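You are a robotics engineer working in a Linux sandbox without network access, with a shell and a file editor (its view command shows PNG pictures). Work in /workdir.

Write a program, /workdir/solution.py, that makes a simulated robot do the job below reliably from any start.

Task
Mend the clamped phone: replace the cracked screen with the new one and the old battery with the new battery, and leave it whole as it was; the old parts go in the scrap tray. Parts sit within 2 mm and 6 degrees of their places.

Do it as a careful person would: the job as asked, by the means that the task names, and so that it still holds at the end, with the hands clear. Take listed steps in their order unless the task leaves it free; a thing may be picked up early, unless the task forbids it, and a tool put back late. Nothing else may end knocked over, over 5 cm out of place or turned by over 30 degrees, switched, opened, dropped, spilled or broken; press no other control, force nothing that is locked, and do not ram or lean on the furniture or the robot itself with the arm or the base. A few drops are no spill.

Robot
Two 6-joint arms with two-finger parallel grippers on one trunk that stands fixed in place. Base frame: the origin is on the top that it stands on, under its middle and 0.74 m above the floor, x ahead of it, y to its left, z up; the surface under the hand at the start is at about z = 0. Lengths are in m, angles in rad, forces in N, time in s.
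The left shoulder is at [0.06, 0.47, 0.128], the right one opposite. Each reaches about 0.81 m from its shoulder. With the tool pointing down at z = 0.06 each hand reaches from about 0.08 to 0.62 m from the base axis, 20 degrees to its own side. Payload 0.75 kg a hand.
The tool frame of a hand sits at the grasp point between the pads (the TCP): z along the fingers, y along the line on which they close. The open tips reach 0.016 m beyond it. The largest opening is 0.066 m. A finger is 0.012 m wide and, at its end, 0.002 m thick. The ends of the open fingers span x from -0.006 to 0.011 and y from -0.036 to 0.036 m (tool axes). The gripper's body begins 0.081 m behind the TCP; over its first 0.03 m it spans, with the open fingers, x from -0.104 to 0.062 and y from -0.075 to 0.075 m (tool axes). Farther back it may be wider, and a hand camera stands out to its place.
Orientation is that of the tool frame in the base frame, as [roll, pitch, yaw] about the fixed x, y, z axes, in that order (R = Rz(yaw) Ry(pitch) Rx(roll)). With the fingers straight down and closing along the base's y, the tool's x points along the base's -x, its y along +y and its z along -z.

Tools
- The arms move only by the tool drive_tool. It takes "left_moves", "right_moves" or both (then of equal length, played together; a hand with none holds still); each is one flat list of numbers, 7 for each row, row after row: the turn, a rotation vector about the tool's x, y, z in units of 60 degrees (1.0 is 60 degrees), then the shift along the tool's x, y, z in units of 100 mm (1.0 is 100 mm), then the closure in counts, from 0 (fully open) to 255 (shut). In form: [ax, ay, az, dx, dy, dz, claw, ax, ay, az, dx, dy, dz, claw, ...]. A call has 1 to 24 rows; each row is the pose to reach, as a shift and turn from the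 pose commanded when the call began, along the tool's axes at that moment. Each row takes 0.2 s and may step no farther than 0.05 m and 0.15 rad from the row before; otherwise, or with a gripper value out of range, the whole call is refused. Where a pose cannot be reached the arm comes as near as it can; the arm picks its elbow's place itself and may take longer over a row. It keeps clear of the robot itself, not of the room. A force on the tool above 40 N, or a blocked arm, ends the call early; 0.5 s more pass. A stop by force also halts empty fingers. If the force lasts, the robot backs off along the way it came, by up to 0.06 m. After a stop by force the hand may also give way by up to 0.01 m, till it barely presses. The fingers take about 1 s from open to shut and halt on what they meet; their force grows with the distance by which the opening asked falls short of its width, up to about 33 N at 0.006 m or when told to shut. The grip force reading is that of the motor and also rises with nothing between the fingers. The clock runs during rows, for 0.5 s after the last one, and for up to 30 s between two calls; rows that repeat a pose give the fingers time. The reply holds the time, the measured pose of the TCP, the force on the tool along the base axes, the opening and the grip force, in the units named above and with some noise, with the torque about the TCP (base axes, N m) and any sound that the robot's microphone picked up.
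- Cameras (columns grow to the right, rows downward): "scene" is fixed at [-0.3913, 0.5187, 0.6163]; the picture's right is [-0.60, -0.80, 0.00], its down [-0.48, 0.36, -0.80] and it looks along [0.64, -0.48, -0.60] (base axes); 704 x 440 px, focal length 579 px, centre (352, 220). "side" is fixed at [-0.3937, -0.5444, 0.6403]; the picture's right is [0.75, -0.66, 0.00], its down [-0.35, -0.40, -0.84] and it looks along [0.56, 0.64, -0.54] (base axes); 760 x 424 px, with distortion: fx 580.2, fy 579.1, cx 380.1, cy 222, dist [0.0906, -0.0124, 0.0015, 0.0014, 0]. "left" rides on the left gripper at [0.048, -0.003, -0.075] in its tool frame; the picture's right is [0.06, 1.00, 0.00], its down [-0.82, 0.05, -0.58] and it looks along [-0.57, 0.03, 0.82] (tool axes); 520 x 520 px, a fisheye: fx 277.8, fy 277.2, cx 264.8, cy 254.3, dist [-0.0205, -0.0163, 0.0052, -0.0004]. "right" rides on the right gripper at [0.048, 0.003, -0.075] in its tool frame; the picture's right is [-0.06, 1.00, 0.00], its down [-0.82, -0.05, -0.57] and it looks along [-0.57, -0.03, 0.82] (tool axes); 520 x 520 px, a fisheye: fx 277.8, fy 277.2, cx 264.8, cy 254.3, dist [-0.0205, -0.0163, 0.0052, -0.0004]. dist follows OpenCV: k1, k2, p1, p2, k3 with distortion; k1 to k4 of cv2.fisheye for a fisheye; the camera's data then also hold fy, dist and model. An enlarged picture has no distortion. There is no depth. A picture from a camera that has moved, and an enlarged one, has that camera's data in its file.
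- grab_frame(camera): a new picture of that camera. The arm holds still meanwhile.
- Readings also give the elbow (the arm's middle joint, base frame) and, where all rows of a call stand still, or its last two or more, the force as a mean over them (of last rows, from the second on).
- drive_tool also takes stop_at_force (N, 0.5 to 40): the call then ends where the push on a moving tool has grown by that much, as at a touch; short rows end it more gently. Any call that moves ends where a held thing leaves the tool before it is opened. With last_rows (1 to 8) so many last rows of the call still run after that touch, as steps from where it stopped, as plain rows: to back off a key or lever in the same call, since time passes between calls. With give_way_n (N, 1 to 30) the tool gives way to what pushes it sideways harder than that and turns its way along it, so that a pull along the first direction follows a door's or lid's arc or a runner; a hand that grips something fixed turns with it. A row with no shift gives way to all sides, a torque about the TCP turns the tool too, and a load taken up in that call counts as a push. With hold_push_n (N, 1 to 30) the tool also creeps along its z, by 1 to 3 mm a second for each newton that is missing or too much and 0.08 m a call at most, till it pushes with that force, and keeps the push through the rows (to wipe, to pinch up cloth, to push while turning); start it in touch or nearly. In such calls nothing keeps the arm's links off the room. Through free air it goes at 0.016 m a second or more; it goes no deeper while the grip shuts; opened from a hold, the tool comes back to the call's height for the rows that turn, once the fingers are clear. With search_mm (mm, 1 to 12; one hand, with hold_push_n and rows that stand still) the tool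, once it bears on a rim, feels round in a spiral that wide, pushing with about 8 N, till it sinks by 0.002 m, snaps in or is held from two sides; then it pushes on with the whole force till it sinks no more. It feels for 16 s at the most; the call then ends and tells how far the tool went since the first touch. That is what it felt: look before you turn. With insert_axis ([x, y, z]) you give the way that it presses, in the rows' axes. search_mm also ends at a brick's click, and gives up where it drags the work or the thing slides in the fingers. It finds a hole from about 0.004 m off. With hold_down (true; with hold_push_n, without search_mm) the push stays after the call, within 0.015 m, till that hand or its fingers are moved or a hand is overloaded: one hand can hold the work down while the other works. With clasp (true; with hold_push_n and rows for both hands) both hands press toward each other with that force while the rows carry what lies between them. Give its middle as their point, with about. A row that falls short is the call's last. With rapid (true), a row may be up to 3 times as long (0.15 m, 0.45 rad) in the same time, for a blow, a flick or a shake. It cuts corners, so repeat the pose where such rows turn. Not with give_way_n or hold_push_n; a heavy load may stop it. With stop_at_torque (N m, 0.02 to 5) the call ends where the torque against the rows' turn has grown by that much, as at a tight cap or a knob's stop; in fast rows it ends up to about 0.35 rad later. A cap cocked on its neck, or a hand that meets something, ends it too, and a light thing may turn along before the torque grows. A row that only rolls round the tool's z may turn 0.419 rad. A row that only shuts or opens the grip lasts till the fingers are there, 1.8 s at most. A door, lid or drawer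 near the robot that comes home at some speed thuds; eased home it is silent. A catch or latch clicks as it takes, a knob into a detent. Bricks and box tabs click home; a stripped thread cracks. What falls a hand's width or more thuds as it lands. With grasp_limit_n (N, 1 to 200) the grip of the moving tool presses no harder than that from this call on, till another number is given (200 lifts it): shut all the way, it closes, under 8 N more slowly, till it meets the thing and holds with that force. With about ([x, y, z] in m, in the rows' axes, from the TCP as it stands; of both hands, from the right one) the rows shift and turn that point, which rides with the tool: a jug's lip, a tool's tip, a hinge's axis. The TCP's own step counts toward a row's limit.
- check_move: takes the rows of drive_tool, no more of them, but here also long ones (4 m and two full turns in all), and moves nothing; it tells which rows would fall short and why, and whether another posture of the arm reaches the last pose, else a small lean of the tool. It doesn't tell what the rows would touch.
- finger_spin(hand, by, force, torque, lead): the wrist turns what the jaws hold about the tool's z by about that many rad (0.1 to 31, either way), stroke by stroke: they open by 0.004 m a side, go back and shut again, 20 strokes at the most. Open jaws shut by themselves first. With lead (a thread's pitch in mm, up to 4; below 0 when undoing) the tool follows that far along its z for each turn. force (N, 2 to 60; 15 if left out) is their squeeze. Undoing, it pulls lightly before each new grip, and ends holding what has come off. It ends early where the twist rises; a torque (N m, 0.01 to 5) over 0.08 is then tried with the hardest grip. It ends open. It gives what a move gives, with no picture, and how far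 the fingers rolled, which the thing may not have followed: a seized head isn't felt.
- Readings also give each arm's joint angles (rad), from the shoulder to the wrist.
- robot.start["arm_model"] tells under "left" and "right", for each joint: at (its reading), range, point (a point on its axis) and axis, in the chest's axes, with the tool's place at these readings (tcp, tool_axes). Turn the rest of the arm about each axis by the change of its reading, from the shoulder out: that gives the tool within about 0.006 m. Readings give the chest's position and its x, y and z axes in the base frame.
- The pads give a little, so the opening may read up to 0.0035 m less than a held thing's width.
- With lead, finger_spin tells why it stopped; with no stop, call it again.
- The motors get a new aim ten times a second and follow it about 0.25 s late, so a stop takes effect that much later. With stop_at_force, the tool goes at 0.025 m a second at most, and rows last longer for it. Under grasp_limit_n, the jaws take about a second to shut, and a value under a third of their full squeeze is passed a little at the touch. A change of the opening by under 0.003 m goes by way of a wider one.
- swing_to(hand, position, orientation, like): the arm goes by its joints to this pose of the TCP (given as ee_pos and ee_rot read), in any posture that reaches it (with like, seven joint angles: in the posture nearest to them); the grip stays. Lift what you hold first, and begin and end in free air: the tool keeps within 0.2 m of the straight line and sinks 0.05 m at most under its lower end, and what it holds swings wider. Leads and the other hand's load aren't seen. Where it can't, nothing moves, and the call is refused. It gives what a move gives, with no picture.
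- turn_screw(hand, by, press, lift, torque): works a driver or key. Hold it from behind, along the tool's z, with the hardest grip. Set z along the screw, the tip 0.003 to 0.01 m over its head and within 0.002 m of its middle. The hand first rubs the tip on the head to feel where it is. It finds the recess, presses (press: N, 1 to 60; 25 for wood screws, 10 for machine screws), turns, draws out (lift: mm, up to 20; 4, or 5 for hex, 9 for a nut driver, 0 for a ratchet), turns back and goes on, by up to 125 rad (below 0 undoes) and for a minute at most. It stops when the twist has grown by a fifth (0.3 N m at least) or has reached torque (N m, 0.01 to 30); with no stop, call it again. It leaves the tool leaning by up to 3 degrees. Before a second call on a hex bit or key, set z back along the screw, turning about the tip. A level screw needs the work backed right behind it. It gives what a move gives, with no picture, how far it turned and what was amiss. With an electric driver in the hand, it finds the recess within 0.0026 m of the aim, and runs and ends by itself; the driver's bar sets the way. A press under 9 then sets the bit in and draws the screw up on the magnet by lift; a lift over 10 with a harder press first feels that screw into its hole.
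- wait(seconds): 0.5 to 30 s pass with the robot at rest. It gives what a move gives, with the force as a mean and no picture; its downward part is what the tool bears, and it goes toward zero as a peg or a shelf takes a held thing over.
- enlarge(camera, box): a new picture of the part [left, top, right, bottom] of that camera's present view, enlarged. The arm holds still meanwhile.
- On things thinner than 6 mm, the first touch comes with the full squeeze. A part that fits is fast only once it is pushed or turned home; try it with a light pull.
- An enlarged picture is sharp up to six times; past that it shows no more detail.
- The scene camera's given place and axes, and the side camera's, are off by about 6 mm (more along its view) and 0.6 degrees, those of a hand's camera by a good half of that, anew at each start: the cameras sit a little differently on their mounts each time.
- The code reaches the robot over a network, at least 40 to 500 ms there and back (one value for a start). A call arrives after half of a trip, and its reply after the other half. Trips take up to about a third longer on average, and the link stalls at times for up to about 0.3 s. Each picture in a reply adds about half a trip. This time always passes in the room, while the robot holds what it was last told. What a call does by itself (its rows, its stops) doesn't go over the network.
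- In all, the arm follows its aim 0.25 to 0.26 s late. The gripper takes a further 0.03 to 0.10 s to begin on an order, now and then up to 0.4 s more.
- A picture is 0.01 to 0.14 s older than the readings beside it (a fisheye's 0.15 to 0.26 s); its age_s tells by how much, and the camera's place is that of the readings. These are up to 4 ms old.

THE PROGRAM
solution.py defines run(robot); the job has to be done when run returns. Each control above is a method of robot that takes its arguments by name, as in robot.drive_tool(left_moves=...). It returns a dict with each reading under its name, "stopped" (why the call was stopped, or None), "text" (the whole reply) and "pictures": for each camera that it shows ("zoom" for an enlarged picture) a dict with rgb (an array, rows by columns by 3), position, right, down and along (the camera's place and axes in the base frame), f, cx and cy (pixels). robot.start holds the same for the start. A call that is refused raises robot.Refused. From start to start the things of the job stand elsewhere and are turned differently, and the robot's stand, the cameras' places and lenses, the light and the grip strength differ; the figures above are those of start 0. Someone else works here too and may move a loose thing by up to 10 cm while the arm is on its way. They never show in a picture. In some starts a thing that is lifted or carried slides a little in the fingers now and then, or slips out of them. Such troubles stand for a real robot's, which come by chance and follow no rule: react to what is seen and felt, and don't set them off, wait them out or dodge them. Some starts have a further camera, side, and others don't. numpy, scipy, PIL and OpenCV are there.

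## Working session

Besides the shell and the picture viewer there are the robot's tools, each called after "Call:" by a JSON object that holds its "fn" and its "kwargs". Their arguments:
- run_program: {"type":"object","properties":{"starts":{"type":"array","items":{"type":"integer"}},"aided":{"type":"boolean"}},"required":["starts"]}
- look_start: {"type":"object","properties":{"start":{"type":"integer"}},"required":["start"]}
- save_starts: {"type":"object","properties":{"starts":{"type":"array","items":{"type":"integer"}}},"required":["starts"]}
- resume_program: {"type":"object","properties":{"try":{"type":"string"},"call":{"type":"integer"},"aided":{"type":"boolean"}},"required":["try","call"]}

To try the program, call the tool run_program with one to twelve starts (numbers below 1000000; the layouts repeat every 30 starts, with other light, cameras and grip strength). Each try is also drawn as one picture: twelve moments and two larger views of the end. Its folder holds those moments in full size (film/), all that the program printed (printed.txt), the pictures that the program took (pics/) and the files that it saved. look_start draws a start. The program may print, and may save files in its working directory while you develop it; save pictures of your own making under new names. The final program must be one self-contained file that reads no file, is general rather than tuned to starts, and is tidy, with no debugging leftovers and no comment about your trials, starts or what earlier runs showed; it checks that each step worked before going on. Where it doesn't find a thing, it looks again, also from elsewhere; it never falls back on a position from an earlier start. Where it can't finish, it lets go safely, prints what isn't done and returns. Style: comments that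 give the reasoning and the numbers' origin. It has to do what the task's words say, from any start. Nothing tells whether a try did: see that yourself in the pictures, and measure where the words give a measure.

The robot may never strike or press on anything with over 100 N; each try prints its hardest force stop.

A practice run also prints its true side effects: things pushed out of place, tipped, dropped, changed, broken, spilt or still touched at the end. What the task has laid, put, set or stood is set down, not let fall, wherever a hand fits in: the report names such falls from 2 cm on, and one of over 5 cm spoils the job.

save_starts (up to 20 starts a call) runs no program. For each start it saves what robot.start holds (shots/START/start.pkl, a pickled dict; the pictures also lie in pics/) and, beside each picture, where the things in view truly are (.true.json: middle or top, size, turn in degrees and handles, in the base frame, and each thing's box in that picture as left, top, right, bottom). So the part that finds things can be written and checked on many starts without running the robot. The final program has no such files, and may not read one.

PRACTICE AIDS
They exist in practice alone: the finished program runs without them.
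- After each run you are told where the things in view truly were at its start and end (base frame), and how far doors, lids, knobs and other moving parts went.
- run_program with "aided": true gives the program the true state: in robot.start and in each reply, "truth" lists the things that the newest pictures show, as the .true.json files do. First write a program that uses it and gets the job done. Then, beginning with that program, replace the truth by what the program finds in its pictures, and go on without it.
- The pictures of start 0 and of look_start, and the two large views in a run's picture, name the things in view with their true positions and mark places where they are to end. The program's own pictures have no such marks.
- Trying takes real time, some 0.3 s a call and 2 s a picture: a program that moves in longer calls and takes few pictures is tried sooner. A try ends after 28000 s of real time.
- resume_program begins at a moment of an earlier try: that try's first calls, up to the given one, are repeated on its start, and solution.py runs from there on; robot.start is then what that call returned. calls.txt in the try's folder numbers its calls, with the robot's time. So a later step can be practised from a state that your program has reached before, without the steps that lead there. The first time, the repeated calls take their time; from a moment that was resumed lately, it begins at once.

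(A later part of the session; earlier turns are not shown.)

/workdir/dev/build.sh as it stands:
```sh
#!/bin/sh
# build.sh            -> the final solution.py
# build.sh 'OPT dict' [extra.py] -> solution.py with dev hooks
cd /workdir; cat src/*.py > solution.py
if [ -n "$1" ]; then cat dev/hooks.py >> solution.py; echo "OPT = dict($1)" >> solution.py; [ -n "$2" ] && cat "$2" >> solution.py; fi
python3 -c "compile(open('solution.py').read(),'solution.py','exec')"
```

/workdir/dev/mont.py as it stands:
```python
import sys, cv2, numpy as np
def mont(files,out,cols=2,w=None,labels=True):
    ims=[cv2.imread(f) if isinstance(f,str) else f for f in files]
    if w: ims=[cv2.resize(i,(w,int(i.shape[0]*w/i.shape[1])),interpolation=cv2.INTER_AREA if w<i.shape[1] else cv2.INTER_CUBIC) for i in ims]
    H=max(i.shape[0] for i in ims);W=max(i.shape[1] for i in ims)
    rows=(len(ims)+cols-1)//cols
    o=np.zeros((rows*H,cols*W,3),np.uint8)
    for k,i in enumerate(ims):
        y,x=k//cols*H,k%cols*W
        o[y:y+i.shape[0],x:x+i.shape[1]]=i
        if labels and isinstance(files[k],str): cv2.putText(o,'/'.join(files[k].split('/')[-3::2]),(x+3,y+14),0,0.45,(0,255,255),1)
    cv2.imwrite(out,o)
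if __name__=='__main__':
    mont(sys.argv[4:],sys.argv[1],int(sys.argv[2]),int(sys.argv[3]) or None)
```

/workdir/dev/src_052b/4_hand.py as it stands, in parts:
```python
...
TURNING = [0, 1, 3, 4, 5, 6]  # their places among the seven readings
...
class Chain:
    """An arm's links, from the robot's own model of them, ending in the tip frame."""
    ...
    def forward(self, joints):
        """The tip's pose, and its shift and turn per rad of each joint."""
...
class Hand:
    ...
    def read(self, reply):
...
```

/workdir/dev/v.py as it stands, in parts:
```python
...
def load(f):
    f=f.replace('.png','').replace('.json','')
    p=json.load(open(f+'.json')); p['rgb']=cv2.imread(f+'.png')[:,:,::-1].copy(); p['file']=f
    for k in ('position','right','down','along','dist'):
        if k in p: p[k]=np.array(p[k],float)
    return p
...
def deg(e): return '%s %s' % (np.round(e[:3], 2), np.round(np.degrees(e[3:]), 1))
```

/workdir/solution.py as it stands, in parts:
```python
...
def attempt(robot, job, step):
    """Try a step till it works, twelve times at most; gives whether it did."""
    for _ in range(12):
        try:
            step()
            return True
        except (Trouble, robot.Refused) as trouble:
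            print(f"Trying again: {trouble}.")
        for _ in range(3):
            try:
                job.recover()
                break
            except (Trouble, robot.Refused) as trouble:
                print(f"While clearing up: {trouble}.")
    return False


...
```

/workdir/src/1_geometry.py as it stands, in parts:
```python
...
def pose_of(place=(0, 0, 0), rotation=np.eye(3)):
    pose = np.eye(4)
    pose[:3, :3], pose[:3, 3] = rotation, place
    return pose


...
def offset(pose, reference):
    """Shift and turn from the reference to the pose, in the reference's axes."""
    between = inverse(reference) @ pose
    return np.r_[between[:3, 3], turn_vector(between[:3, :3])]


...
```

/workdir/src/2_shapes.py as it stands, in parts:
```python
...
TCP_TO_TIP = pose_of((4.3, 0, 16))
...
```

Call:
{"fn": "run_program", "kwargs": {"starts": [69,70,71,72,73,74,75,76,77,78,79,80]}}

```text
start 69: the program ran to its end; ended at 726 s after 504 calls; force stops 0; side effects: none; picture: runs/053_start69/film.png
truly, at the start (base frame, m): new battery middle [0.298, 0.263, 0.014], turned -106.0 degrees; new screen middle [0.232, 0.18, 0.006], turned 164.0 degrees; cracked screen middle [0.193, 0.01, 0.027], turned -90.0 degrees; scrap top [0.218, -0.235, 0.004], turned -90.0 degrees; leaflet middle [0.518, -0.028, 0.133], turned -91.0 degrees; parts board middle [0.333, 0.01, 0.006], turned -90.0 degrees; parts board middle [0.258, 0.276, 0.006], turned -106.0 degrees; scrap tray middle [0.218, -0.235, 0.012], turned -90.0 degrees; earpiece middle [0.225, 0.52, 0.007], turned -90.0 degrees; front shell middle [0.286, 0.565, 0.011], turned -90.0 degrees; key mat middle [0.161, 0.525, 0.015], turned -90.0 degrees; parts board middle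 [0.223, 0.565, 0.006], turned -90.0 degrees; display window middle [0.225, 0.605, 0.013], turned -90.0 degrees
truly, at the end (base frame, m): new battery middle [0.193, 0.005, 0.023], turned -90.0 degrees; new screen middle [0.193, 0.01, 0.027], turned -90.0 degrees; cracked screen middle [0.198, -0.232, 0.007], turned -90.0 degrees; old battery middle [0.253, -0.227, 0.006], turned -90.0 degrees; scrap top [0.218, -0.235, 0.004], turned -90.0 degrees; parts board middle [0.258, 0.276, 0.006], turned -106.0 degrees; scrap tray middle [0.218, -0.235, 0.012], turned -90.0 degrees; earpiece middle [0.225, 0.52, 0.007], turned -90.0 degrees; key mat middle [0.161, 0.525, 0.015], turned -90.0 degrees; front shell middle [0.286, 0.565, 0.011], turned -90.0 degrees; parts board middle [0.223, 0.565, 0.006], turned -90.0 degrees; display window middle [0.225, 0.605, 0.013], turned -90.0 degrees; small display middle [0.161, 0.61, 0.014], turned -90.0 degrees; parts board middle [0.333, 0.01, 0.006], turned -90.0 degrees; leaflet middle [0.518, -0.028, 0.133], turned -91.0 degrees
Trying again: the bracket is not where it was.
The phone is mended.

start 70: the program ran to its end; ended at 405 s after 266 calls; force stops 0; side effects: none; picture: runs/053_start70/film.png
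truly, at the start (base frame, m): new battery middle [0.292, 0.239, 0.014], turned -94.0 degrees; new screen middle [0.18, 0.138, 0.01], turned 29.0 degrees; cracked screen middle [0.193, 0.01, 0.027], turned -90.0 degrees; scrap top [0.218, -0.235, 0.004], turned -90.0 degrees; leaflet middle [0.52, -0.01, 0.133], turned -89.0 degrees; parts board middle [0.333, 0.01, 0.006], turned -90.0 degrees; scrap tray middle [0.218, -0.235, 0.012], turned -90.0 degrees; parts board middle [0.251, 0.243, 0.006], turned -94.0 degrees; earpiece middle [0.225, 0.52, 0.007], turned -90.0 degrees
truly, at the end (base frame, m): new battery middle [0.292, 0.239, 0.014], turned -94.0 degrees; connector bracket middle [0.193, 0.045, 0.025], turned -90.0 degrees; coil plate middle [0.193, -0.001, 0.025], turned -90.0 degrees; new screen middle [0.18, 0.138, 0.01], turned 29.0 degrees; cracked screen middle [0.199, -0.222, 0.007], turned -91.0 degrees; old battery middle [0.193, 0.006, 0.023], turned -90.0 degrees; scrap top [0.218, -0.235, 0.004], turned -90.0 degrees; parts board middle [0.251, 0.243, 0.006], turned -94.0 degrees; scrap tray middle [0.218, -0.235, 0.012], turned -90.0 degrees; key mat middle [0.161, 0.525, 0.015], turned -90.0 degrees; front shell middle [0.286, 0.565, 0.011], turned -90.0 degrees; parts board middle [0.223, 0.565, 0.006], turned -90.0 degrees; small display middle [0.161, 0.61, 0.014], turned -90.0 degrees; parts board middle [0.333, 0.01, 0.006], turned -90.0 degrees; leaflet middle [0.52, -0.01, 0.133], turned -89.0 degrees
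Trying again: the cracked screen is not where it was.
Trying again: the phone's inside doesn't show which end is which.
Trying again: the phone's inside doesn't show which end is which.
Trying again: the phone's inside doesn't show which end is which.
Trying again: the phone's inside doesn't show which end is which.
Trying again: the phone's inside doesn't show which end is which.
Trying again: the phone's inside doesn't show which end is which.
Trying again: the phone's inside doesn't show which end is which.
Trying again: the phone's inside doesn't show which end is which.
Trying again: the phone's inside doesn't show which end is which.
Trying again: the phone's inside doesn't show which end is which.
Trying again: the phone's inside doesn't show which end is which.
Trying again: the phone's inside doesn't show which end is which.
Not done: look inside the phone; take out the coil plate; take out the bracket; scrap the old battery; put in the new battery; put back the bracket; put back the coil plate; put on the new screen; see that the old parts are still in the tray.

start 71: the program ran to its end; ended at 822 s after 537 calls; force stops 0; side effects: none; picture: runs/053_start71/film.png
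truly, at the start (base frame, m): new battery middle [0.314, 0.317, 0.014], turned -86.0 degrees; new screen middle [0.25, 0.408, 0.007], turned 10.0 degrees; cracked screen middle [0.193, 0.06, 0.027], turned -90.0 degrees; scrap top [0.218, -0.185, 0.004], turned -90.0 degrees; parts board middle [0.272, 0.315, 0.006], turned -86.0 degrees; earpiece middle [0.225, 0.57, 0.007], turned -90.0 degrees; front shell middle [0.286, 0.615, 0.011], turned -90.0 degrees; key mat middle [0.161, 0.575, 0.015], turned -90.0 degrees; parts board middle [0.223, 0.615, 0.006], turned -90.0 degrees; display window middle [0.225, 0.655, 0.013], turned -90.0 degrees; small display middle [0.161, 0.66, 0.014], turned -90.0 degrees; scrap tray middle [0.218, -0.185, 0.012], turned -90.0 degrees; leaflet middle [0.516, 0.088, 0.133], turned -95.0 degrees; parts board middle [0.333, 0.06, 0.006], turned -90.0 degrees; leaflet middle [0.467, 0.82, 0.133], turned -90.0 degrees
truly, at the end (base frame, m): new battery middle [0.193, 0.055, 0.023], turned -90.0 degrees; new screen middle [0.193, 0.06, 0.027], turned -90.0 degrees; cracked screen middle [0.198, -0.186, 0.007], turned -90.0 degrees; old battery middle [0.256, -0.179, 0.006], turned -90.0 degrees; scrap top [0.218, -0.185, 0.004], turned -90.0 degrees; parts board middle [0.272, 0.315, 0.006], turned -86.0 degrees; scrap tray middle [0.218, -0.185, 0.012], turned -90.0 degrees; key mat middle [0.161, 0.575, 0.015], turned -90.0 degrees; front shell middle [0.286, 0.615, 0.011], turned -90.0 degrees; parts board middle [0.333, 0.06, 0.006], turned -90.0 degrees; parts board middle [0.223, 0.615, 0.006], turned -90.0 degrees; leaflet middle [0.516, 0.088, 0.133], turned -95.0 degrees; display window middle [0.225, 0.655, 0.013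], turned -90.0 degrees; small display middle [0.161, 0.66, 0.014], turned -90.0 degrees
Trying again: the new battery has left the fingers.
The phone is mended.

start 72: the program ran to its end; ended at 717 s after 541 calls; force stops 0; side effects: none; picture: runs/053_start72/film.png
truly, at the start (base frame, m): new battery middle [0.228, 0.268, 0.014], turned -81.0 degrees; new screen middle [0.087, 0.178, 0.006], turned -95.0 degrees; cracked screen middle [0.193, 0.01, 0.027], turned -90.0 degrees; scrap top [0.218, -0.235, 0.004], turned -90.0 degrees; leaflet middle [0.507, -0.063, 0.133], turned -88.0 degrees; parts board middle [0.333, 0.01, 0.006], turned -90.0 degrees; parts board middle [0.187, 0.263, 0.006], turned -81.0 degrees; scrap tray middle [0.218, -0.235, 0.012], turned -90.0 degrees; earpiece middle [0.225, 0.52, 0.007], turned -90.0 degrees; key mat middle [0.161, 0.525, 0.015], turned -90.0 degrees; front shell middle [0.286, 0.565, 0.011], turned -90.0 degrees
truly, at the end (base frame, m): new battery middle [0.193, 0.006, 0.023], turned -90.0 degrees; new screen middle [0.193, 0.01, 0.027], turned -90.0 degrees; cracked screen middle [0.198, -0.232, 0.007], turned -90.0 degrees; old battery middle [0.253, -0.228, 0.006], turned -90.0 degrees; scrap top [0.218, -0.235, 0.004], turned -90.0 degrees; scrap tray middle [0.218, -0.235, 0.012], turned -90.0 degrees; parts board middle [0.187, 0.263, 0.006], turned -81.0 degrees; earpiece middle [0.225, 0.52, 0.007], turned -90.0 degrees; key mat middle [0.161, 0.525, 0.015], turned -90.0 degrees; front shell middle [0.286, 0.565, 0.011], turned -90.0 degrees; parts board middle [0.223, 0.565, 0.006], turned -90.0 degrees; display window middle [0.225, 0.605, 0.013], turned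 -90.0 degrees; small display middle [0.161, 0.61, 0.014], turned -90.0 degrees; leaflet middle [0.507, -0.063, 0.133], turned -88.0 degrees; parts board middle [0.333, 0.01, 0.006], turned -90.0 degrees
Trying again: the new screen lies 3.3 mm off its place and has not clicked.
The phone is mended.

start 73: the program ran to its end; ended at 629 s after 440 calls; force stops 0; side effects: none; picture: runs/053_start73/film.png
truly, at the start (base frame, m): new battery middle [0.311, 0.278, 0.014], turned -81.0 degrees; new screen middle [0.164, 0.285, 0.006], turned -80.0 degrees; cracked screen middle [0.293, 0.06, 0.027], turned -90.0 degrees; scrap top [0.318, -0.185, 0.004], turned -90.0 degrees; scrap tray middle [0.318, -0.185, 0.012], turned -90.0 degrees; parts board middle [0.433, 0.06, 0.006], turned -90.0 degrees; earpiece middle [0.325, 0.57, 0.007], turned -90.0 degrees; parts board middle [0.269, 0.272, 0.006], turned -81.0 degrees; front shell middle [0.386, 0.615, 0.011], turned -90.0 degrees; key mat middle [0.261, 0.575, 0.015], turned -90.0 degrees; parts board middle [0.323, 0.615, 0.006], turned -90.0 degrees; leaflet middle [0.617, 0.164, 0.133], turned -92.0 degrees; display window middle [0.325, 0.655, 0.013], turned -90.0 degrees; small display middle [0.261, 0.66, 0.014], turned -90.0 degrees
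truly, at the end (base frame, m): new battery middle [0.293, 0.056, 0.023], turned -90.0 degrees; new screen middle [0.293, 0.06, 0.027], turned -90.0 degrees; cracked screen middle [0.298, -0.184, 0.007], turned -90.0 degrees; old battery middle [0.353, -0.179, 0.006], turned -90.0 degrees; scrap top [0.318, -0.185, 0.004], turned -90.0 degrees; parts board middle [0.269, 0.272, 0.006], turned -81.0 degrees; scrap tray middle [0.318, -0.185, 0.012], turned -90.0 degrees; key mat middle [0.261, 0.575, 0.015], turned -90.0 degrees; earpiece middle [0.325, 0.57, 0.007], turned -90.0 degrees; parts board middle [0.323, 0.615, 0.006], turned -90.0 degrees; front shell middle [0.386, 0.615, 0.011], turned -90.0 degrees; display window middle [0.325, 0.655, 0.013], turned -90.0 degrees; small display middle [0.261, 0.66, 0.014], turned -90.0 degrees; parts board middle [0.433, 0.06, 0.006], turned -90.0 degrees; leaflet middle [0.617, 0.164, 0.133], turned -92.0 degrees
The phone is mended.

start 74: the program ran to its end; ended at 851 s after 544 calls; force stops 0; side effects: none; picture: runs/053_start74/film.png
truly, at the start (base frame, m): new battery middle [0.28, 0.205, 0.014], turned -74.0 degrees; new screen middle [0.226, -0.024, 0.007], turned 76.0 degrees; cracked screen middle [0.293, -0.04, 0.027], turned -90.0 degrees; scrap top [0.318, -0.285, 0.004], turned -90.0 degrees; parts board middle [0.239, 0.195, 0.006], turned -74.0 degrees; parts board middle [0.433, -0.04, 0.006], turned -90.0 degrees; scrap tray middle [0.318, -0.285, 0.012], turned -90.0 degrees; leaflet middle [0.612, -0.115, 0.133], turned -93.0 degrees; earpiece middle [0.325, 0.47, 0.007], turned -90.0 degrees; key mat middle [0.261, 0.475, 0.015], turned -90.0 degrees
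truly, at the end (base frame, m): new battery middle [0.293, -0.044, 0.023], turned -90.0 degrees; connector bracket middle [0.293, -0.005, 0.025], turned -91.0 degrees; coil plate middle [0.293, -0.051, 0.025], turned -90.0 degrees; new screen middle [0.293, -0.04, 0.027], turned -90.0 degrees; cracked screen middle [0.296, -0.286, 0.007], turned -90.0 degrees; old battery middle [0.354, -0.28, 0.006], turned -90.0 degrees; scrap top [0.318, -0.285, 0.004], turned -90.0 degrees; scrap tray middle [0.318, -0.285, 0.012], turned -90.0 degrees; key mat middle [0.261, 0.475, 0.015], turned -90.0 degrees; parts board middle [0.239, 0.195, 0.006], turned -74.0 degrees; parts board middle [0.323, 0.515, 0.006], turned -90.0 degrees; front shell middle [0.386, 0.515, 0.011], turned -90.0 degrees; small display middle [0.261, 0.56, 0.014], turned -90.0 degrees; parts board middle [0.433, -0.04, 0.006], turned -90.0 degrees; leaflet middle [0.612, -0.115, 0.133], turned -93.0 degrees; back shell middle [0.293, 0.72, 0.018], turned -90.0 degrees
Trying again: the new screen has left the fingers.
The phone is mended.

start 75: the program ran to its end; ended at 792 s after 543 calls; force stops 0; side effects: none; picture: runs/053_start75/film.png
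truly, at the start (base frame, m): new battery middle [0.377, 0.252, 0.014], turned -95.0 degrees; new screen middle [0.176, 0.039, 0.003], turned -132.0 degrees; cracked screen middle [0.293, 0.01, 0.027], turned -90.0 degrees; scrap top [0.318, -0.235, 0.004], turned -90.0 degrees; scrap tray middle [0.318, -0.235, 0.012], turned -90.0 degrees; parts board middle [0.336, 0.258, 0.006], turned -95.0 degrees; parts board middle [0.433, 0.01, 0.006], turned -90.0 degrees; leaflet middle [0.622, 0.045, 0.133], turned -90.0 degrees; earpiece middle [0.325, 0.52, 0.007], turned -90.0 degrees; key mat middle [0.261, 0.525, 0.015], turned -90.0 degrees
truly, at the end (base frame, m): new battery middle [0.293, 0.006, 0.023], turned -90.0 degrees; new screen middle [0.293, 0.01, 0.027], turned -90.0 degrees; cracked screen middle [0.302, -0.237, 0.007], turned -90.0 degrees; old battery middle [0.359, -0.231, 0.006], turned -90.0 degrees; scrap top [0.318, -0.235, 0.004], turned -90.0 degrees; scrap tray middle [0.318, -0.235, 0.012], turned -90.0 degrees; parts board middle [0.336, 0.258, 0.006], turned -95.0 degrees; key mat middle [0.261, 0.525, 0.015], turned -90.0 degrees; parts board middle [0.323, 0.565, 0.006], turned -90.0 degrees; front shell middle [0.386, 0.565, 0.011], turned -90.0 degrees; display window middle [0.325, 0.605, 0.013], turned -90.0 degrees; small display middle [0.261, 0.61, 0.014], turned -90.0 degrees; parts board middle [0.433, 0.01, 0.006], turned -90.0 degrees
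Trying again: the new screen lies 2.7 mm off its place and has not clicked.
The phone is mended.

start 76: the program ran to its end; ended at 831 s after 508 calls; force stops 0; side effects: none; picture: runs/053_start76/film.png
truly, at the start (base frame, m): new battery middle [0.313, 0.303, 0.014], turned -87.0 degrees; new screen middle [0.45, 0.292, 0.003], turned -72.0 degrees; cracked screen middle [0.293, 0.06, 0.027], turned -90.0 degrees; scrap top [0.318, -0.185, 0.004], turned -90.0 degrees; parts board middle [0.433, 0.06, 0.006], turned -90.0 degrees; scrap tray middle [0.318, -0.185, 0.012], turned -90.0 degrees; parts board middle [0.271, 0.302, 0.006], turned -87.0 degrees; leaflet middle [0.623, 0.091, 0.133], turned -91.0 degrees; earpiece middle [0.325, 0.57, 0.007], turned -90.0 degrees; key mat middle [0.261, 0.575, 0.015], turned -90.0 degrees; front shell middle [0.386, 0.615, 0.011], turned -90.0 degrees; parts board middle [0.323, 0.615, 0.006], turned -90.0 degrees; display window middle [0.325, 0.655, 0.013], turned -90.0 degrees; small display middle [0.261, 0.66, 0.014], turned -90.0 degrees
truly, at the end (base frame, m): new battery middle [0.293, 0.056, 0.023], turned -90.0 degrees; new screen middle [0.293, 0.06, 0.027], turned -90.0 degrees; cracked screen middle [0.297, -0.18, 0.007], turned -90.0 degrees; old battery middle [0.353, -0.177, 0.006], turned -90.0 degrees; scrap top [0.318, -0.185, 0.004], turned -90.0 degrees; parts board middle [0.271, 0.302, 0.006], turned -87.0 degrees; scrap tray middle [0.318, -0.185, 0.012], turned -90.0 degrees; key mat middle [0.261, 0.575, 0.015], turned -90.0 degrees; parts board middle [0.323, 0.615, 0.006], turned -90.0 degrees; front shell middle [0.386, 0.615, 0.011], turned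 -90.0 degrees; display window middle [0.325, 0.655, 0.013], turned -90.0 degrees; small display middle [0.261, 0.66, 0.014], turned -90.0 degrees; parts board middle [0.433, 0.06, 0.006], turned -90.0 degrees; leaflet middle [0.623, 0.091, 0.133], turned -91.0 degrees
The phone is mended.

start 77: the program ran to its end; ended at 630 s after 481 calls; force stops 0; side effects: none; picture: runs/053_start77/film.png
truly, at the start (base frame, m): new battery middle [0.183, 0.292, 0.014], turned -91.0 degrees; new screen middle [0.016, 0.235, 0.005], turned -106.0 degrees; cracked screen middle [0.193, 0.06, 0.027], turned -90.0 degrees; scrap top [0.218, -0.185, 0.004], turned -90.0 degrees; parts board middle [0.333, 0.06, 0.006], turned -90.0 degrees; leaflet middle [0.518, 0.103, 0.133], turned -89.0 degrees; scrap tray middle [0.218, -0.185, 0.012], turned -90.0 degrees; front shell middle [0.286, 0.615, 0.011], turned -90.0 degrees; earpiece middle [0.225, 0.57, 0.007], turned -90.0 degrees; parts board middle [0.141, 0.294, 0.006], turned -91.0 degrees; parts board middle [0.223, 0.615, 0.006], turned -90.0 degrees; key mat middle [0.161, 0.575, 0.015], turned -90.0 degrees; display window middle [0.225, 0.655, 0.013], turned -90.0 degrees; small display middle [0.161, 0.66, 0.014], turned -90.0 degrees
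truly, at the end (base frame, m): new battery middle [0.193, 0.056, 0.023], turned -90.0 degrees; new screen middle [0.193, 0.06, 0.027], turned -90.0 degrees; cracked screen middle [0.197, -0.185, 0.007], turned -90.0 degrees; old battery middle [0.254, -0.178, 0.006], turned -90.0 degrees; scrap top [0.218, -0.185, 0.004], turned -90.0 degrees; parts board middle [0.141, 0.294, 0.006], turned -91.0 degrees; scrap tray middle [0.218, -0.185, 0.012], turned -90.0 degrees; key mat middle [0.161, 0.575, 0.015], turned -90.0 degrees; front shell middle [0.286, 0.615, 0.011], turned -90.0 degrees; parts board middle [0.333, 0.06, 0.006], turned -90.0 degrees; leaflet middle [0.518, 0.103, 0.133], turned -89.0 degrees; parts board middle [0.223, 0.615, 0.006], turned -90.0 degrees; display window middle [0.225, 0.655, 0.013], turned -90.0 degrees; small display middle [0.161, 0.66, 0.014], turned -90.0 degrees
The phone is mended.

start 78: the program ran to its end; ended at 797 s after 538 calls; force stops 0; side effects: none; picture: runs/053_start78/film.png
truly, at the start (base frame, m): new battery middle [0.299, 0.273, 0.014], turned -84.0 degrees; new screen middle [0.137, 0.078, 0.003], turned -69.0 degrees; cracked screen middle [0.293, 0.06, 0.027], turned -90.0 degrees; scrap top [0.318, -0.185, 0.004], turned -90.0 degrees; scrap tray middle [0.318, -0.185, 0.012], turned -90.0 degrees; parts board middle [0.257, 0.271, 0.006], turned -84.0 degrees; parts board middle [0.433, 0.06, 0.006], turned -90.0 degrees; leaflet middle [0.61, 0.019, 0.133], turned -93.0 degrees; earpiece middle [0.325, 0.57, 0.007], turned -90.0 degrees; key mat middle [0.261, 0.575, 0.015], turned -90.0 degrees; front shell middle [0.386, 0.615, 0.011], turned -90.0 degrees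; parts board middle [0.323, 0.615, 0.006], turned -90.0 degrees
truly, at the end (base frame, m): new battery middle [0.293, 0.056, 0.023], turned -90.0 degrees; new screen middle [0.293, 0.06, 0.027], turned -90.0 degrees; cracked screen middle [0.297, -0.183, 0.007], turned -90.0 degrees; old battery middle [0.354, -0.178, 0.006], turned -90.0 degrees; scrap top [0.318, -0.185, 0.004], turned -90.0 degrees; parts board middle [0.257, 0.271, 0.006], turned -84.0 degrees; scrap tray middle [0.318, -0.185, 0.012], turned -90.0 degrees; key mat middle [0.261, 0.575, 0.015], turned -90.0 degrees; parts board middle [0.323, 0.615, 0.006], turned -90.0 degrees; front shell middle [0.386, 0.615, 0.011], turned -90.0 degrees; display window middle [0.325, 0.655, 0.013], turned -90.0 degrees; small display middle [0.261, 0.66, 0.014], turned -90.0 degrees; parts board middle [0.433, 0.06, 0.006], turned -90.0 degrees
Trying again: the new screen has left the fingers.
The phone is mended.

start 79: the program crashed; ended at 0 s after 0 calls; force stops 0; side effects: none; picture: runs/053_start79/film.png
truly, at the start (base frame, m): new battery middle [0.349, 0.343, 0.014], turned -62.0 degrees; new screen middle [0.136, 0.241, 0.003], turned -96.0 degrees; cracked screen middle [0.243, 0.06, 0.027], turned -90.0 degrees; scrap top [0.268, -0.185, 0.004], turned -90.0 degrees; parts board middle [0.383, 0.06, 0.006], turned -90.0 degrees; scrap tray middle [0.268, -0.185, 0.012], turned -90.0 degrees; parts board middle [0.312, 0.324, 0.006], turned -62.0 degrees; leaflet middle [0.572, 0.19, 0.133], turned -88.0 degrees; earpiece middle [0.275, 0.57, 0.007], turned -90.0 degrees; key mat middle [0.211, 0.575, 0.015], turned -90.0 degrees; front shell middle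 [0.336, 0.615, 0.011], turned -90.0 degrees; parts board middle [0.273, 0.615, 0.006], turned -90.0 degrees; display window middle [0.275, 0.655, 0.013], turned -90.0 degrees; small display middle [0.211, 0.66, 0.014], turned -90.0 degrees
truly, at the end (base frame, m): new battery middle [0.349, 0.343, 0.014], turned -62.0 degrees; new screen middle [0.136, 0.241, 0.003], turned -96.0 degrees; cracked screen middle [0.243, 0.06, 0.027], turned -90.0 degrees; scrap top [0.268, -0.185, 0.004], turned -90.0 degrees; parts board middle [0.383, 0.06, 0.006], turned -90.0 degrees; scrap tray middle [0.268, -0.185, 0.012], turned -90.0 degrees; parts board middle [0.312, 0.324, 0.006], turned -62.0 degrees; leaflet middle [0.572, 0.19, 0.133], turned -88.0 degrees; earpiece middle [0.275, 0.57, 0.007], turned -90.0 degrees; key mat middle [0.211, 0.575, 0.015], turned -90.0 degrees; front shell middle [0.336, 0.615, 0.011], turned -90.0 degrees; parts board middle [0.273, 0.615, 0.006], turned -90.0 degrees; display window middle [0.275, 0.655, 0.013], turned -90.0 degrees; small display middle [0.211, 0.66, 0.014], turned -90.0 degrees
Traceback (most recent call last):
  File "solution.py", line 1564, in run
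    job = Job(robot)
  File "solution.py", line 1049, in __init__
    self.right, self.left = self.hands = Hand(robot, "right", self.ear), Hand(robot, "left", self.ear)
                                         ~~~~^^^^^^^^^^^^^^^^^^^^^^^^^^
  File "solution.py", line 831, in __init__
    self.read(robot.start)
    ~~~~~~~~~^^^^^^^^^^^^^
  File "solution.py", line 839, in read
    self.joints = self.chain.backward(tcp @ TCP_TO_TIP, np.array(reply[self.side + "_joint angles"])[TURNING])
                  ~~~~~~~~~~~~~~~~~~~^^^^^^^^^^^^^^^^^^^^^^^^^^^^^^^^^^^^^^^^^^^^^^^^^^^^^^^^^^^^^^^^^^^^^^^^^
  File "solution.py", line 806, in backward
    raise Trouble("a place is out of the arm's reach")
<run_path>.Trouble: a place is out of the arm's reach

start 80: the program ran to its end; ended at 780 s after 538 calls; force stops 0; side effects: none; picture: runs/053_start80/film.png
truly, at the start (base frame, m): new battery middle [0.26, 0.268, 0.014], turned -83.0 degrees; new screen middle [0.115, 0.145, 0.006], turned -94.0 degrees; cracked screen middle [0.293, 0.06, 0.027], turned -90.0 degrees; scrap top [0.318, -0.185, 0.004], turned -90.0 degrees; scrap tray middle [0.318, -0.185, 0.012], turned -90.0 degrees; parts board middle [0.433, 0.06, 0.006], turned -90.0 degrees; parts board middle [0.218, 0.265, 0.006], turned -83.0 degrees; leaflet middle [0.614, 0.095, 0.133], turned -88.0 degrees; earpiece middle [0.325, 0.57, 0.007], turned -90.0 degrees; key mat middle [0.261, 0.575, 0.015], turned -90.0 degrees; front shell middle [0.386, 0.615, 0.011], turned -90.0 degrees; parts board middle [0.323, 0.615, 0.006], turned -90.0 degrees
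truly, at the end (base frame, m): new battery middle [0.293, 0.056, 0.023], turned -90.0 degrees; new screen middle [0.293, 0.06, 0.027], turned -90.0 degrees; cracked screen middle [0.296, -0.184, 0.007], turned -89.0 degrees; old battery middle [0.357, -0.179, 0.006], turned -90.0 degrees; scrap top [0.319, -0.184, 0.004], turned -90.0 degrees; parts board middle [0.218, 0.265, 0.006], turned -83.0 degrees; scrap tray middle [0.319, -0.184, 0.012], turned -90.0 degrees; key mat middle [0.261, 0.575, 0.015], turned -90.0 degrees; parts board middle [0.323, 0.615, 0.006], turned -90.0 degrees; front shell middle [0.386, 0.615, 0.011], turned -90.0 degrees; parts board middle [0.433, 0.06, 0.006], turned -90.0 degrees; small display middle [0.261, 0.66, 0.014], turned -90.0 degrees; leaflet middle [0.614, 0.095, 0.133], turned -88.0 degrees
Trying again: the cracked screen is not inside the tray.
The phone is mended.
```

```bash
cd /workdir; ls runs/053_start70 runs/053_start70/pics | head -150 | tr '\n' ' '; echo; ls runs/053_start79 runs/053_start79/pics
```

```text
runs/053_start70: calls.txt film film.png pics printed.txt solution.py  runs/053_start70/pics: 000_left.json 000_left.png 000_right.json 000_right.png 000_scene.json 000_scene.png 000_side.json 000_side.png 004_right.json 004_right.png 006_left.json 006_left.png 013_right.json 013_right.png 019_left.json 019_left.png 022_left.json 022_left.png 027_left.json 027_left.png 032_left.json 032_left.png 039_left.json 039_left.png 046_right.json 046_right.png 049_right.json 049_right.png 055_left.json 055_left.png 059_left.json 059_left.png 063_left.json 063_left.png 073_right.json 073_right.png 074_zoom.json 074_zoom.png 079_right.json 079_right.png 083_right.json 083_right.png 092_right.json 092_right.png 097_right.json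 097_right.png 103_right.json 103_right.png 123_left.json 123_left.png 128_left.json 128_left.png 131_left.json 131_left.png 141_right.json 141_right.png 142_zoom.json 142_zoom.png 147_right.json 147_right.png 148_zoom.json 148_zoom.png 152_right.json 152_right.png 158_right.json 158_right.png 165_right.json 165_right.png 170_right.json 170_right.png 173_right.json 173_right.png 177_right.json 177_right.png 187_right.json 187_right.png 188_zoom.json 188_zoom.png 197_left.json 197_left.png 209_left.json 209_left.png 217_left.json 217_left.png 229_left.json 229_left.png 240_left.json 240_left.png 248_left.json 248_left.png 257_left.json 257_left.png 264_left.json 264_left.png 273_left.json 273_left.png 285_left.json 285_left.png 294_left.json 294_left.png 301_left.json 301_left.png 
runs/053_start79:
film
film.png
pics
printed.txt
solution.py

runs/053_start79/pics:
000_left.json
000_left.png
000_right.json
000_right.png
000_scene.json
000_scene.png
000_side.json
000_side.png
```

Call:
{"fn": "save_starts", "kwargs": {"starts": [70,79]}}

```text
shots/70: start.pkl, pics/000_scene.true.json, pics/000_right.true.json, pics/000_left.true.json, pics/000_side.true.json
shots/79: start.pkl, pics/000_scene.true.json, pics/000_right.true.json, pics/000_left.true.json, pics/000_side.true.json
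```

View /workdir/runs/053_start70/film.png

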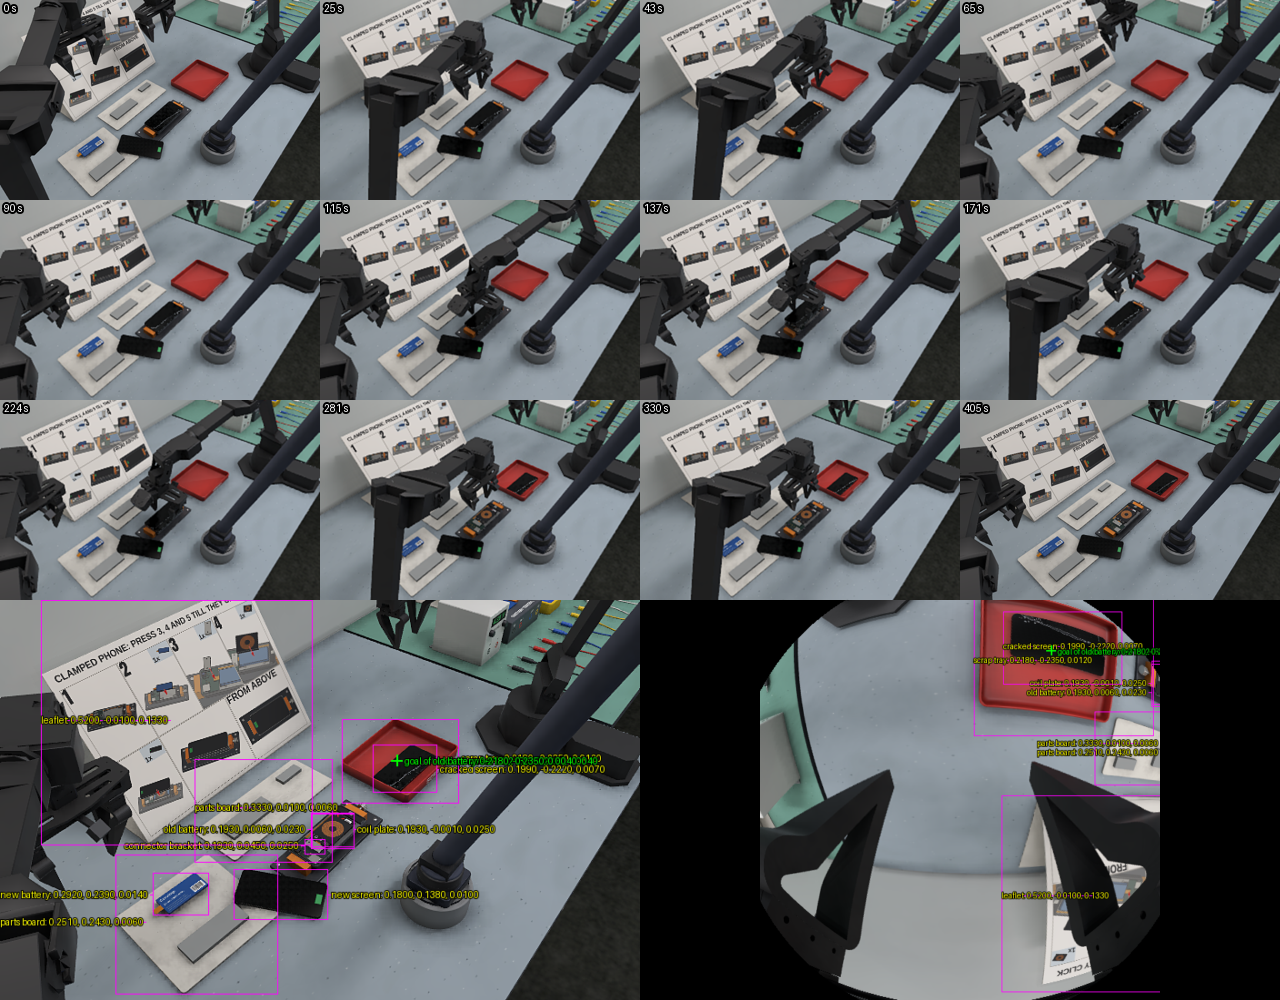

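```bash
cd /workdir; python3 - <<'E'
exec(open('dev/v.py').read())
S=pickle.load(open('shots/79/start.pkl','rb'))
for side in ('right','left'):
    print(side,S[side+'_ee_pos'],S[side+'_ee_rot'],S[side+'_joint angles'])
    c=Chain(S,side); j=np.array(S[side+'_joint angles'])[TURNING]
    p,J=c.forward(j); tcp=pose_of(1000*np.array(S[side+'_ee_pos']),Rotation.from_euler('xyz',S[side+'_ee_rot']).as_matrix())@TCP_TO_TIP
    print(' off',deg(offset(p,tcp)),'sv',np.linalg.svd(J*np.array([1,1,1,300,300,300])[:,None])[1], 'shoulder',c.points[0],c.points[1])
    print(S['arm_model'][side])
E
python3 dev/mont.py /tmp/a.png 3 520 runs/053_start70/pics/{013_right,019_left,022_left,027_left,032_left,039_left,073_right,197_left,209_left}.png
```

```text
right [0.3505, -0.0259, 0.2117] [-3.123, -0.014, -3.133] [0.991, 0.887, 0.0, 0.201, 0.002, 2.079, 0.983]
 off [-0.12 -0.05  0.68] [0.1 0.  0. ] sv [739.01 677.9  355.14 255.08 243.67   0.51] shoulder [  59.91 -470.11   80.  ] [  59.91 -470.11  128.  ]
{'at': [0.99152, 0.8861, 0.0, 0.20019, 0.00157, 2.07851, 0.98262], 'range': [[-3.05433, 3.05433], [-1.81514, 1.22173], [0.0, 0.0], [0.03491, 3.10669], [-3.05433, 3.05433], [-1.8326, 2.19911], [-3.05433, 3.05433]], 'point': [[0.06, -0.47, -0.048], [0.06, -0.47, 0.0], [0.06, -0.47, 0.0], [0.2078, -0.244, 0.1436], [0.3047, -0.0959, 0.2368], [0.3532, -0.0219, 0.2834], [0.3517, -0.0238, 0.1787]], 'axis': [[0.0, 0.0, 1.0], [-0.8368, 0.5474, 0.0], [0.0, 0.0, 0.0], [-0.8368, 0.5474, 0.0], [0.4844, 0.7405, 0.4658], [-0.8372, 0.5468, 0.0014], [-0.0138, -0.0186, -0.9997]], 'slides': [False, False, False, False, False, False, False], 'tcp': [0.3505, -0.0256, 0.0837], 'tool_axes': [[-0.9999, -0.0087, 0.0131], [-0.0089, 0.9998, -0.0185], [-0.013, -0.0186, -0.9997]]}
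left [0.3315, 0.3559, 0.2872] [3.135, -0.017, 3.14] [0.398, -0.187, 0.0, 1.58, 0.002, 1.768, 0.396]
 off [ 0.37 -0.48  0.01] [0.1 0.1 0. ] sv [638.59 520.91 324.43 319.76 157.91 130.59] shoulder [ 60.09 469.89  80.  ] [ 60.09 469.89 128.  ]
{'at': [0.39828, -0.1864, 0.0, 1.57935, 0.00087, 1.76854, 0.39549], 'range': [[-3.05433, 3.05433], [-1.81514, 1.22173], [0.0, 0.0], [0.03491, 3.10669], [-3.05433, 3.05433], [-1.8326, 2.19911], [-3.05433, 3.05433]], 'point': [[0.06, 0.47, -0.048], [0.06, 0.47, 0.0], [0.06, 0.47, 0.0], [0.0627, 0.4689, 0.3059], [0.2442, 0.3925, 0.3412], [0.3349, 0.3544, 0.3589], [0.3329, 0.3551, 0.2542]], 'axis': [[0.0, 0.0, -1.0], [0.3878, 0.9217, 0.0], [0.0, 0.0, 0.0], [0.3878, 0.9217, 0.0], [-0.9072, 0.3817, -0.1768], [0.3879, 0.9217, -0.0009], [0.0187, -0.0069, 0.9998]], 'slides': [False, False, False, False, False, False, False], 'tcp': [0.3312, 0.3557, 0.1592], 'tool_axes': [[-0.9998, 0.0021, 0.0179], [0.0022, 1.0, 0.0069], [-0.0179, 0.0069, -0.9998]]}
```

View /tmp/a.png

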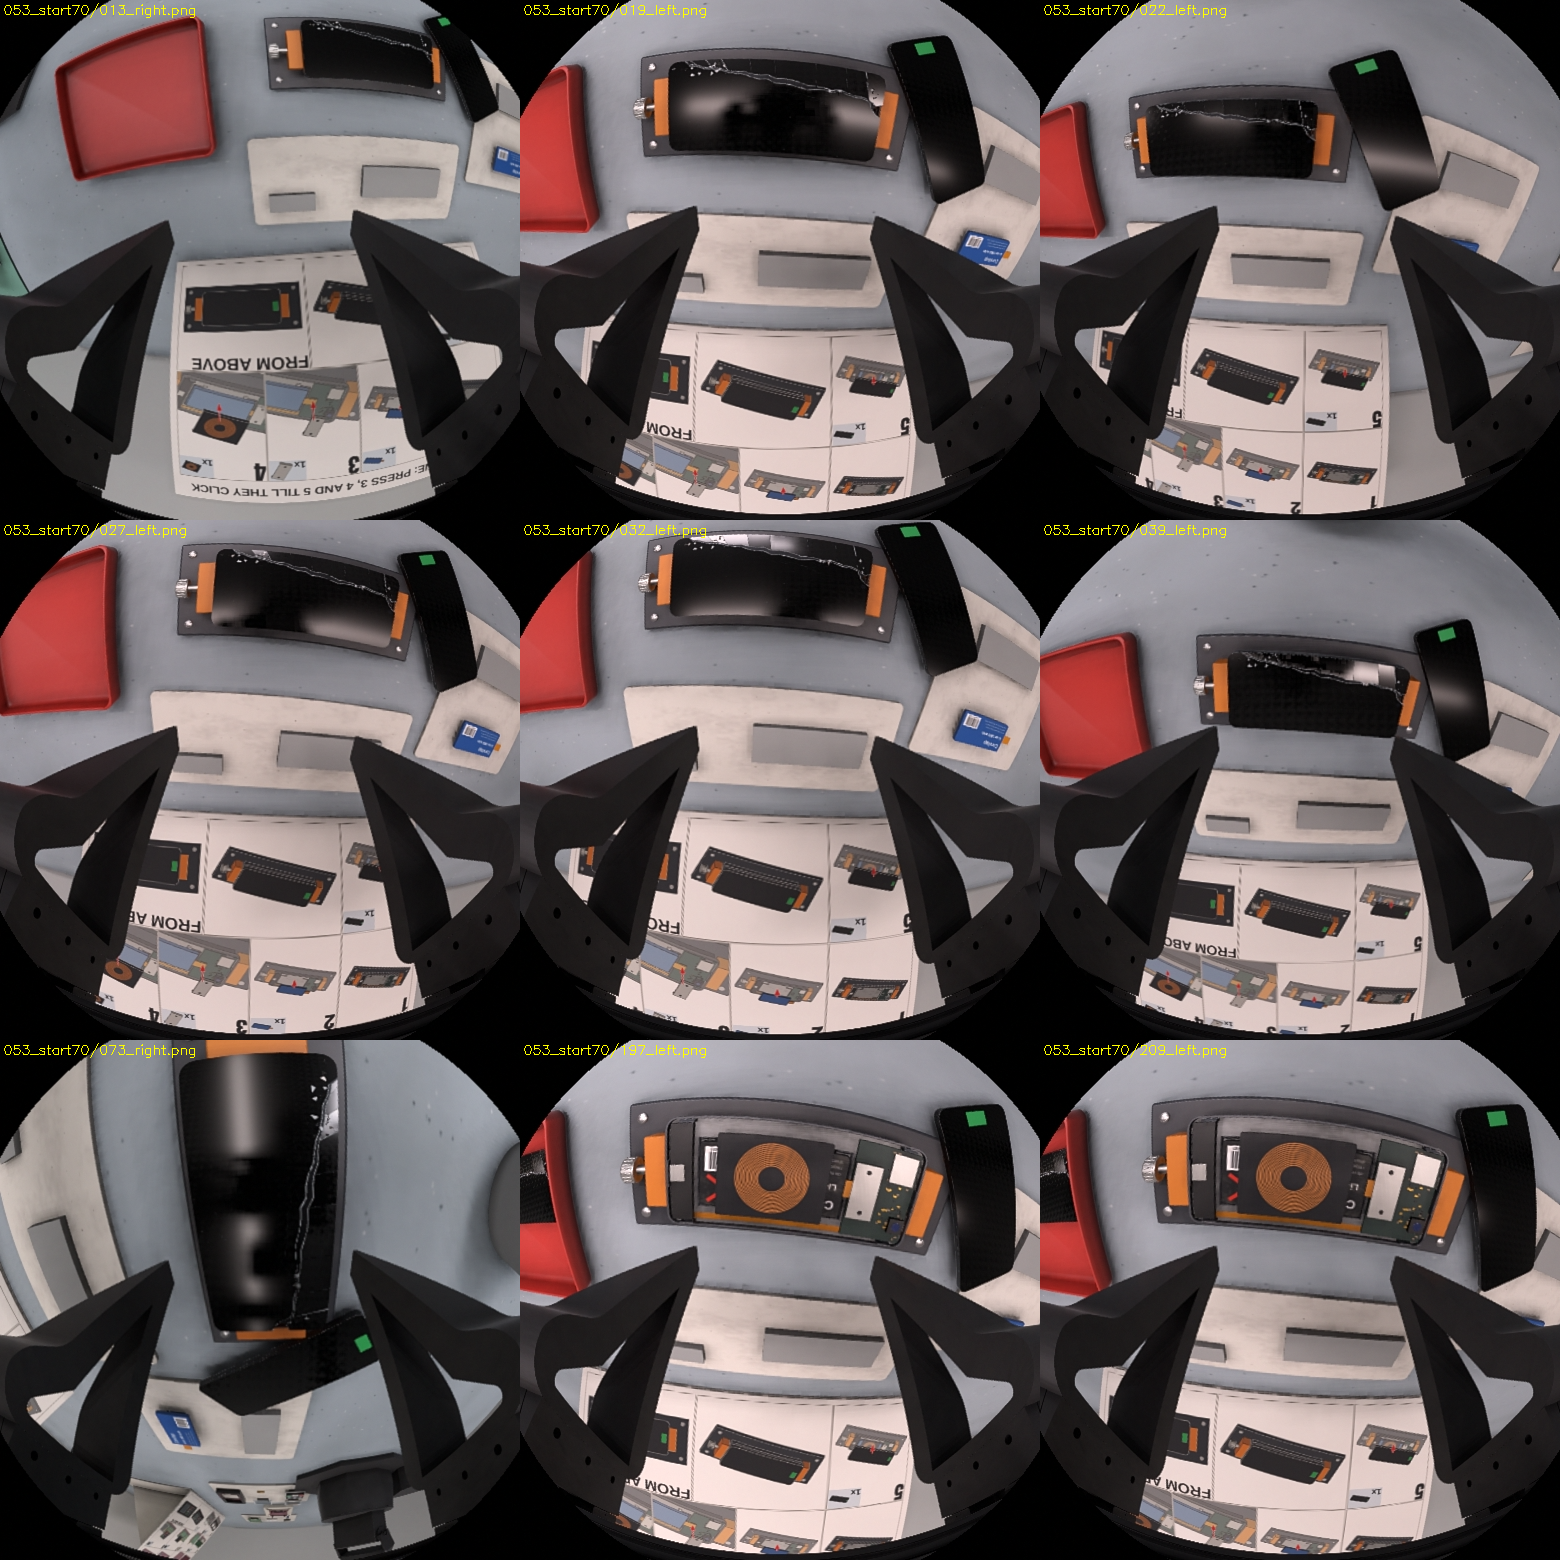

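```bash
cd /workdir; dev/build.sh 'draw=1,last=2'; sed -i 's/for _ in range(12):/for _ in range(3):/' solution.py; grep -n "range(3):" solution.py
```

```text
599:        for _ in range(3):
947:        for _ in range(3):
1548:    for _ in range(3):
1554:        for _ in range(3):
```

Call:
{"fn": "run_program", "kwargs": {"starts": [70], "aided": true}}

```text
start 70: the program ran to its end; ended at 287 s after 167 calls; force stops 0; side effects: none; picture: runs/055_start70/film.png
truly, at the start (base frame, m): new battery middle [0.292, 0.239, 0.014], turned -94.0 degrees; new screen middle [0.18, 0.138, 0.01], turned 29.0 degrees; cracked screen middle [0.193, 0.01, 0.027], turned -90.0 degrees; scrap top [0.218, -0.235, 0.004], turned -90.0 degrees; leaflet middle [0.52, -0.01, 0.133], turned -89.0 degrees; parts board middle [0.333, 0.01, 0.006], turned -90.0 degrees; scrap tray middle [0.218, -0.235, 0.012], turned -90.0 degrees; parts board middle [0.251, 0.243, 0.006], turned -94.0 degrees; earpiece middle [0.225, 0.52, 0.007], turned -90.0 degrees
truly, at the end (base frame, m): new battery middle [0.292, 0.239, 0.014], turned -94.0 degrees; connector bracket middle [0.193, 0.045, 0.025], turned -90.0 degrees; coil plate middle [0.193, -0.001, 0.025], turned -90.0 degrees; new screen middle [0.18, 0.138, 0.01], turned 29.0 degrees; cracked screen middle [0.201, -0.236, 0.007], turned -89.0 degrees; old battery middle [0.193, 0.006, 0.023], turned -90.0 degrees; scrap top [0.218, -0.235, 0.004], turned -90.0 degrees; parts board middle [0.251, 0.243, 0.006], turned -94.0 degrees; scrap tray middle [0.218, -0.235, 0.012], turned -90.0 degrees; key mat middle [0.161, 0.525, 0.015], turned -90.0 degrees; front shell middle [0.286, 0.565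, 0.011], turned -90.0 degrees; parts board middle [0.223, 0.565, 0.006], turned -90.0 degrees; small display middle [0.161, 0.61, 0.014], turned -90.0 degrees; parts board middle [0.333, 0.01, 0.006], turned -90.0 degrees; leaflet middle [0.52, -0.01, 0.133], turned -89.0 degrees
Trying again: the cracked screen is not where it was.
Trying again: the phone's inside doesn't show which end is which.
Trying again: the phone's inside doesn't show which end is which.
Trying again: the phone's inside doesn't show which end is which.
Not done: look inside the phone.
167 END cpu 27
```

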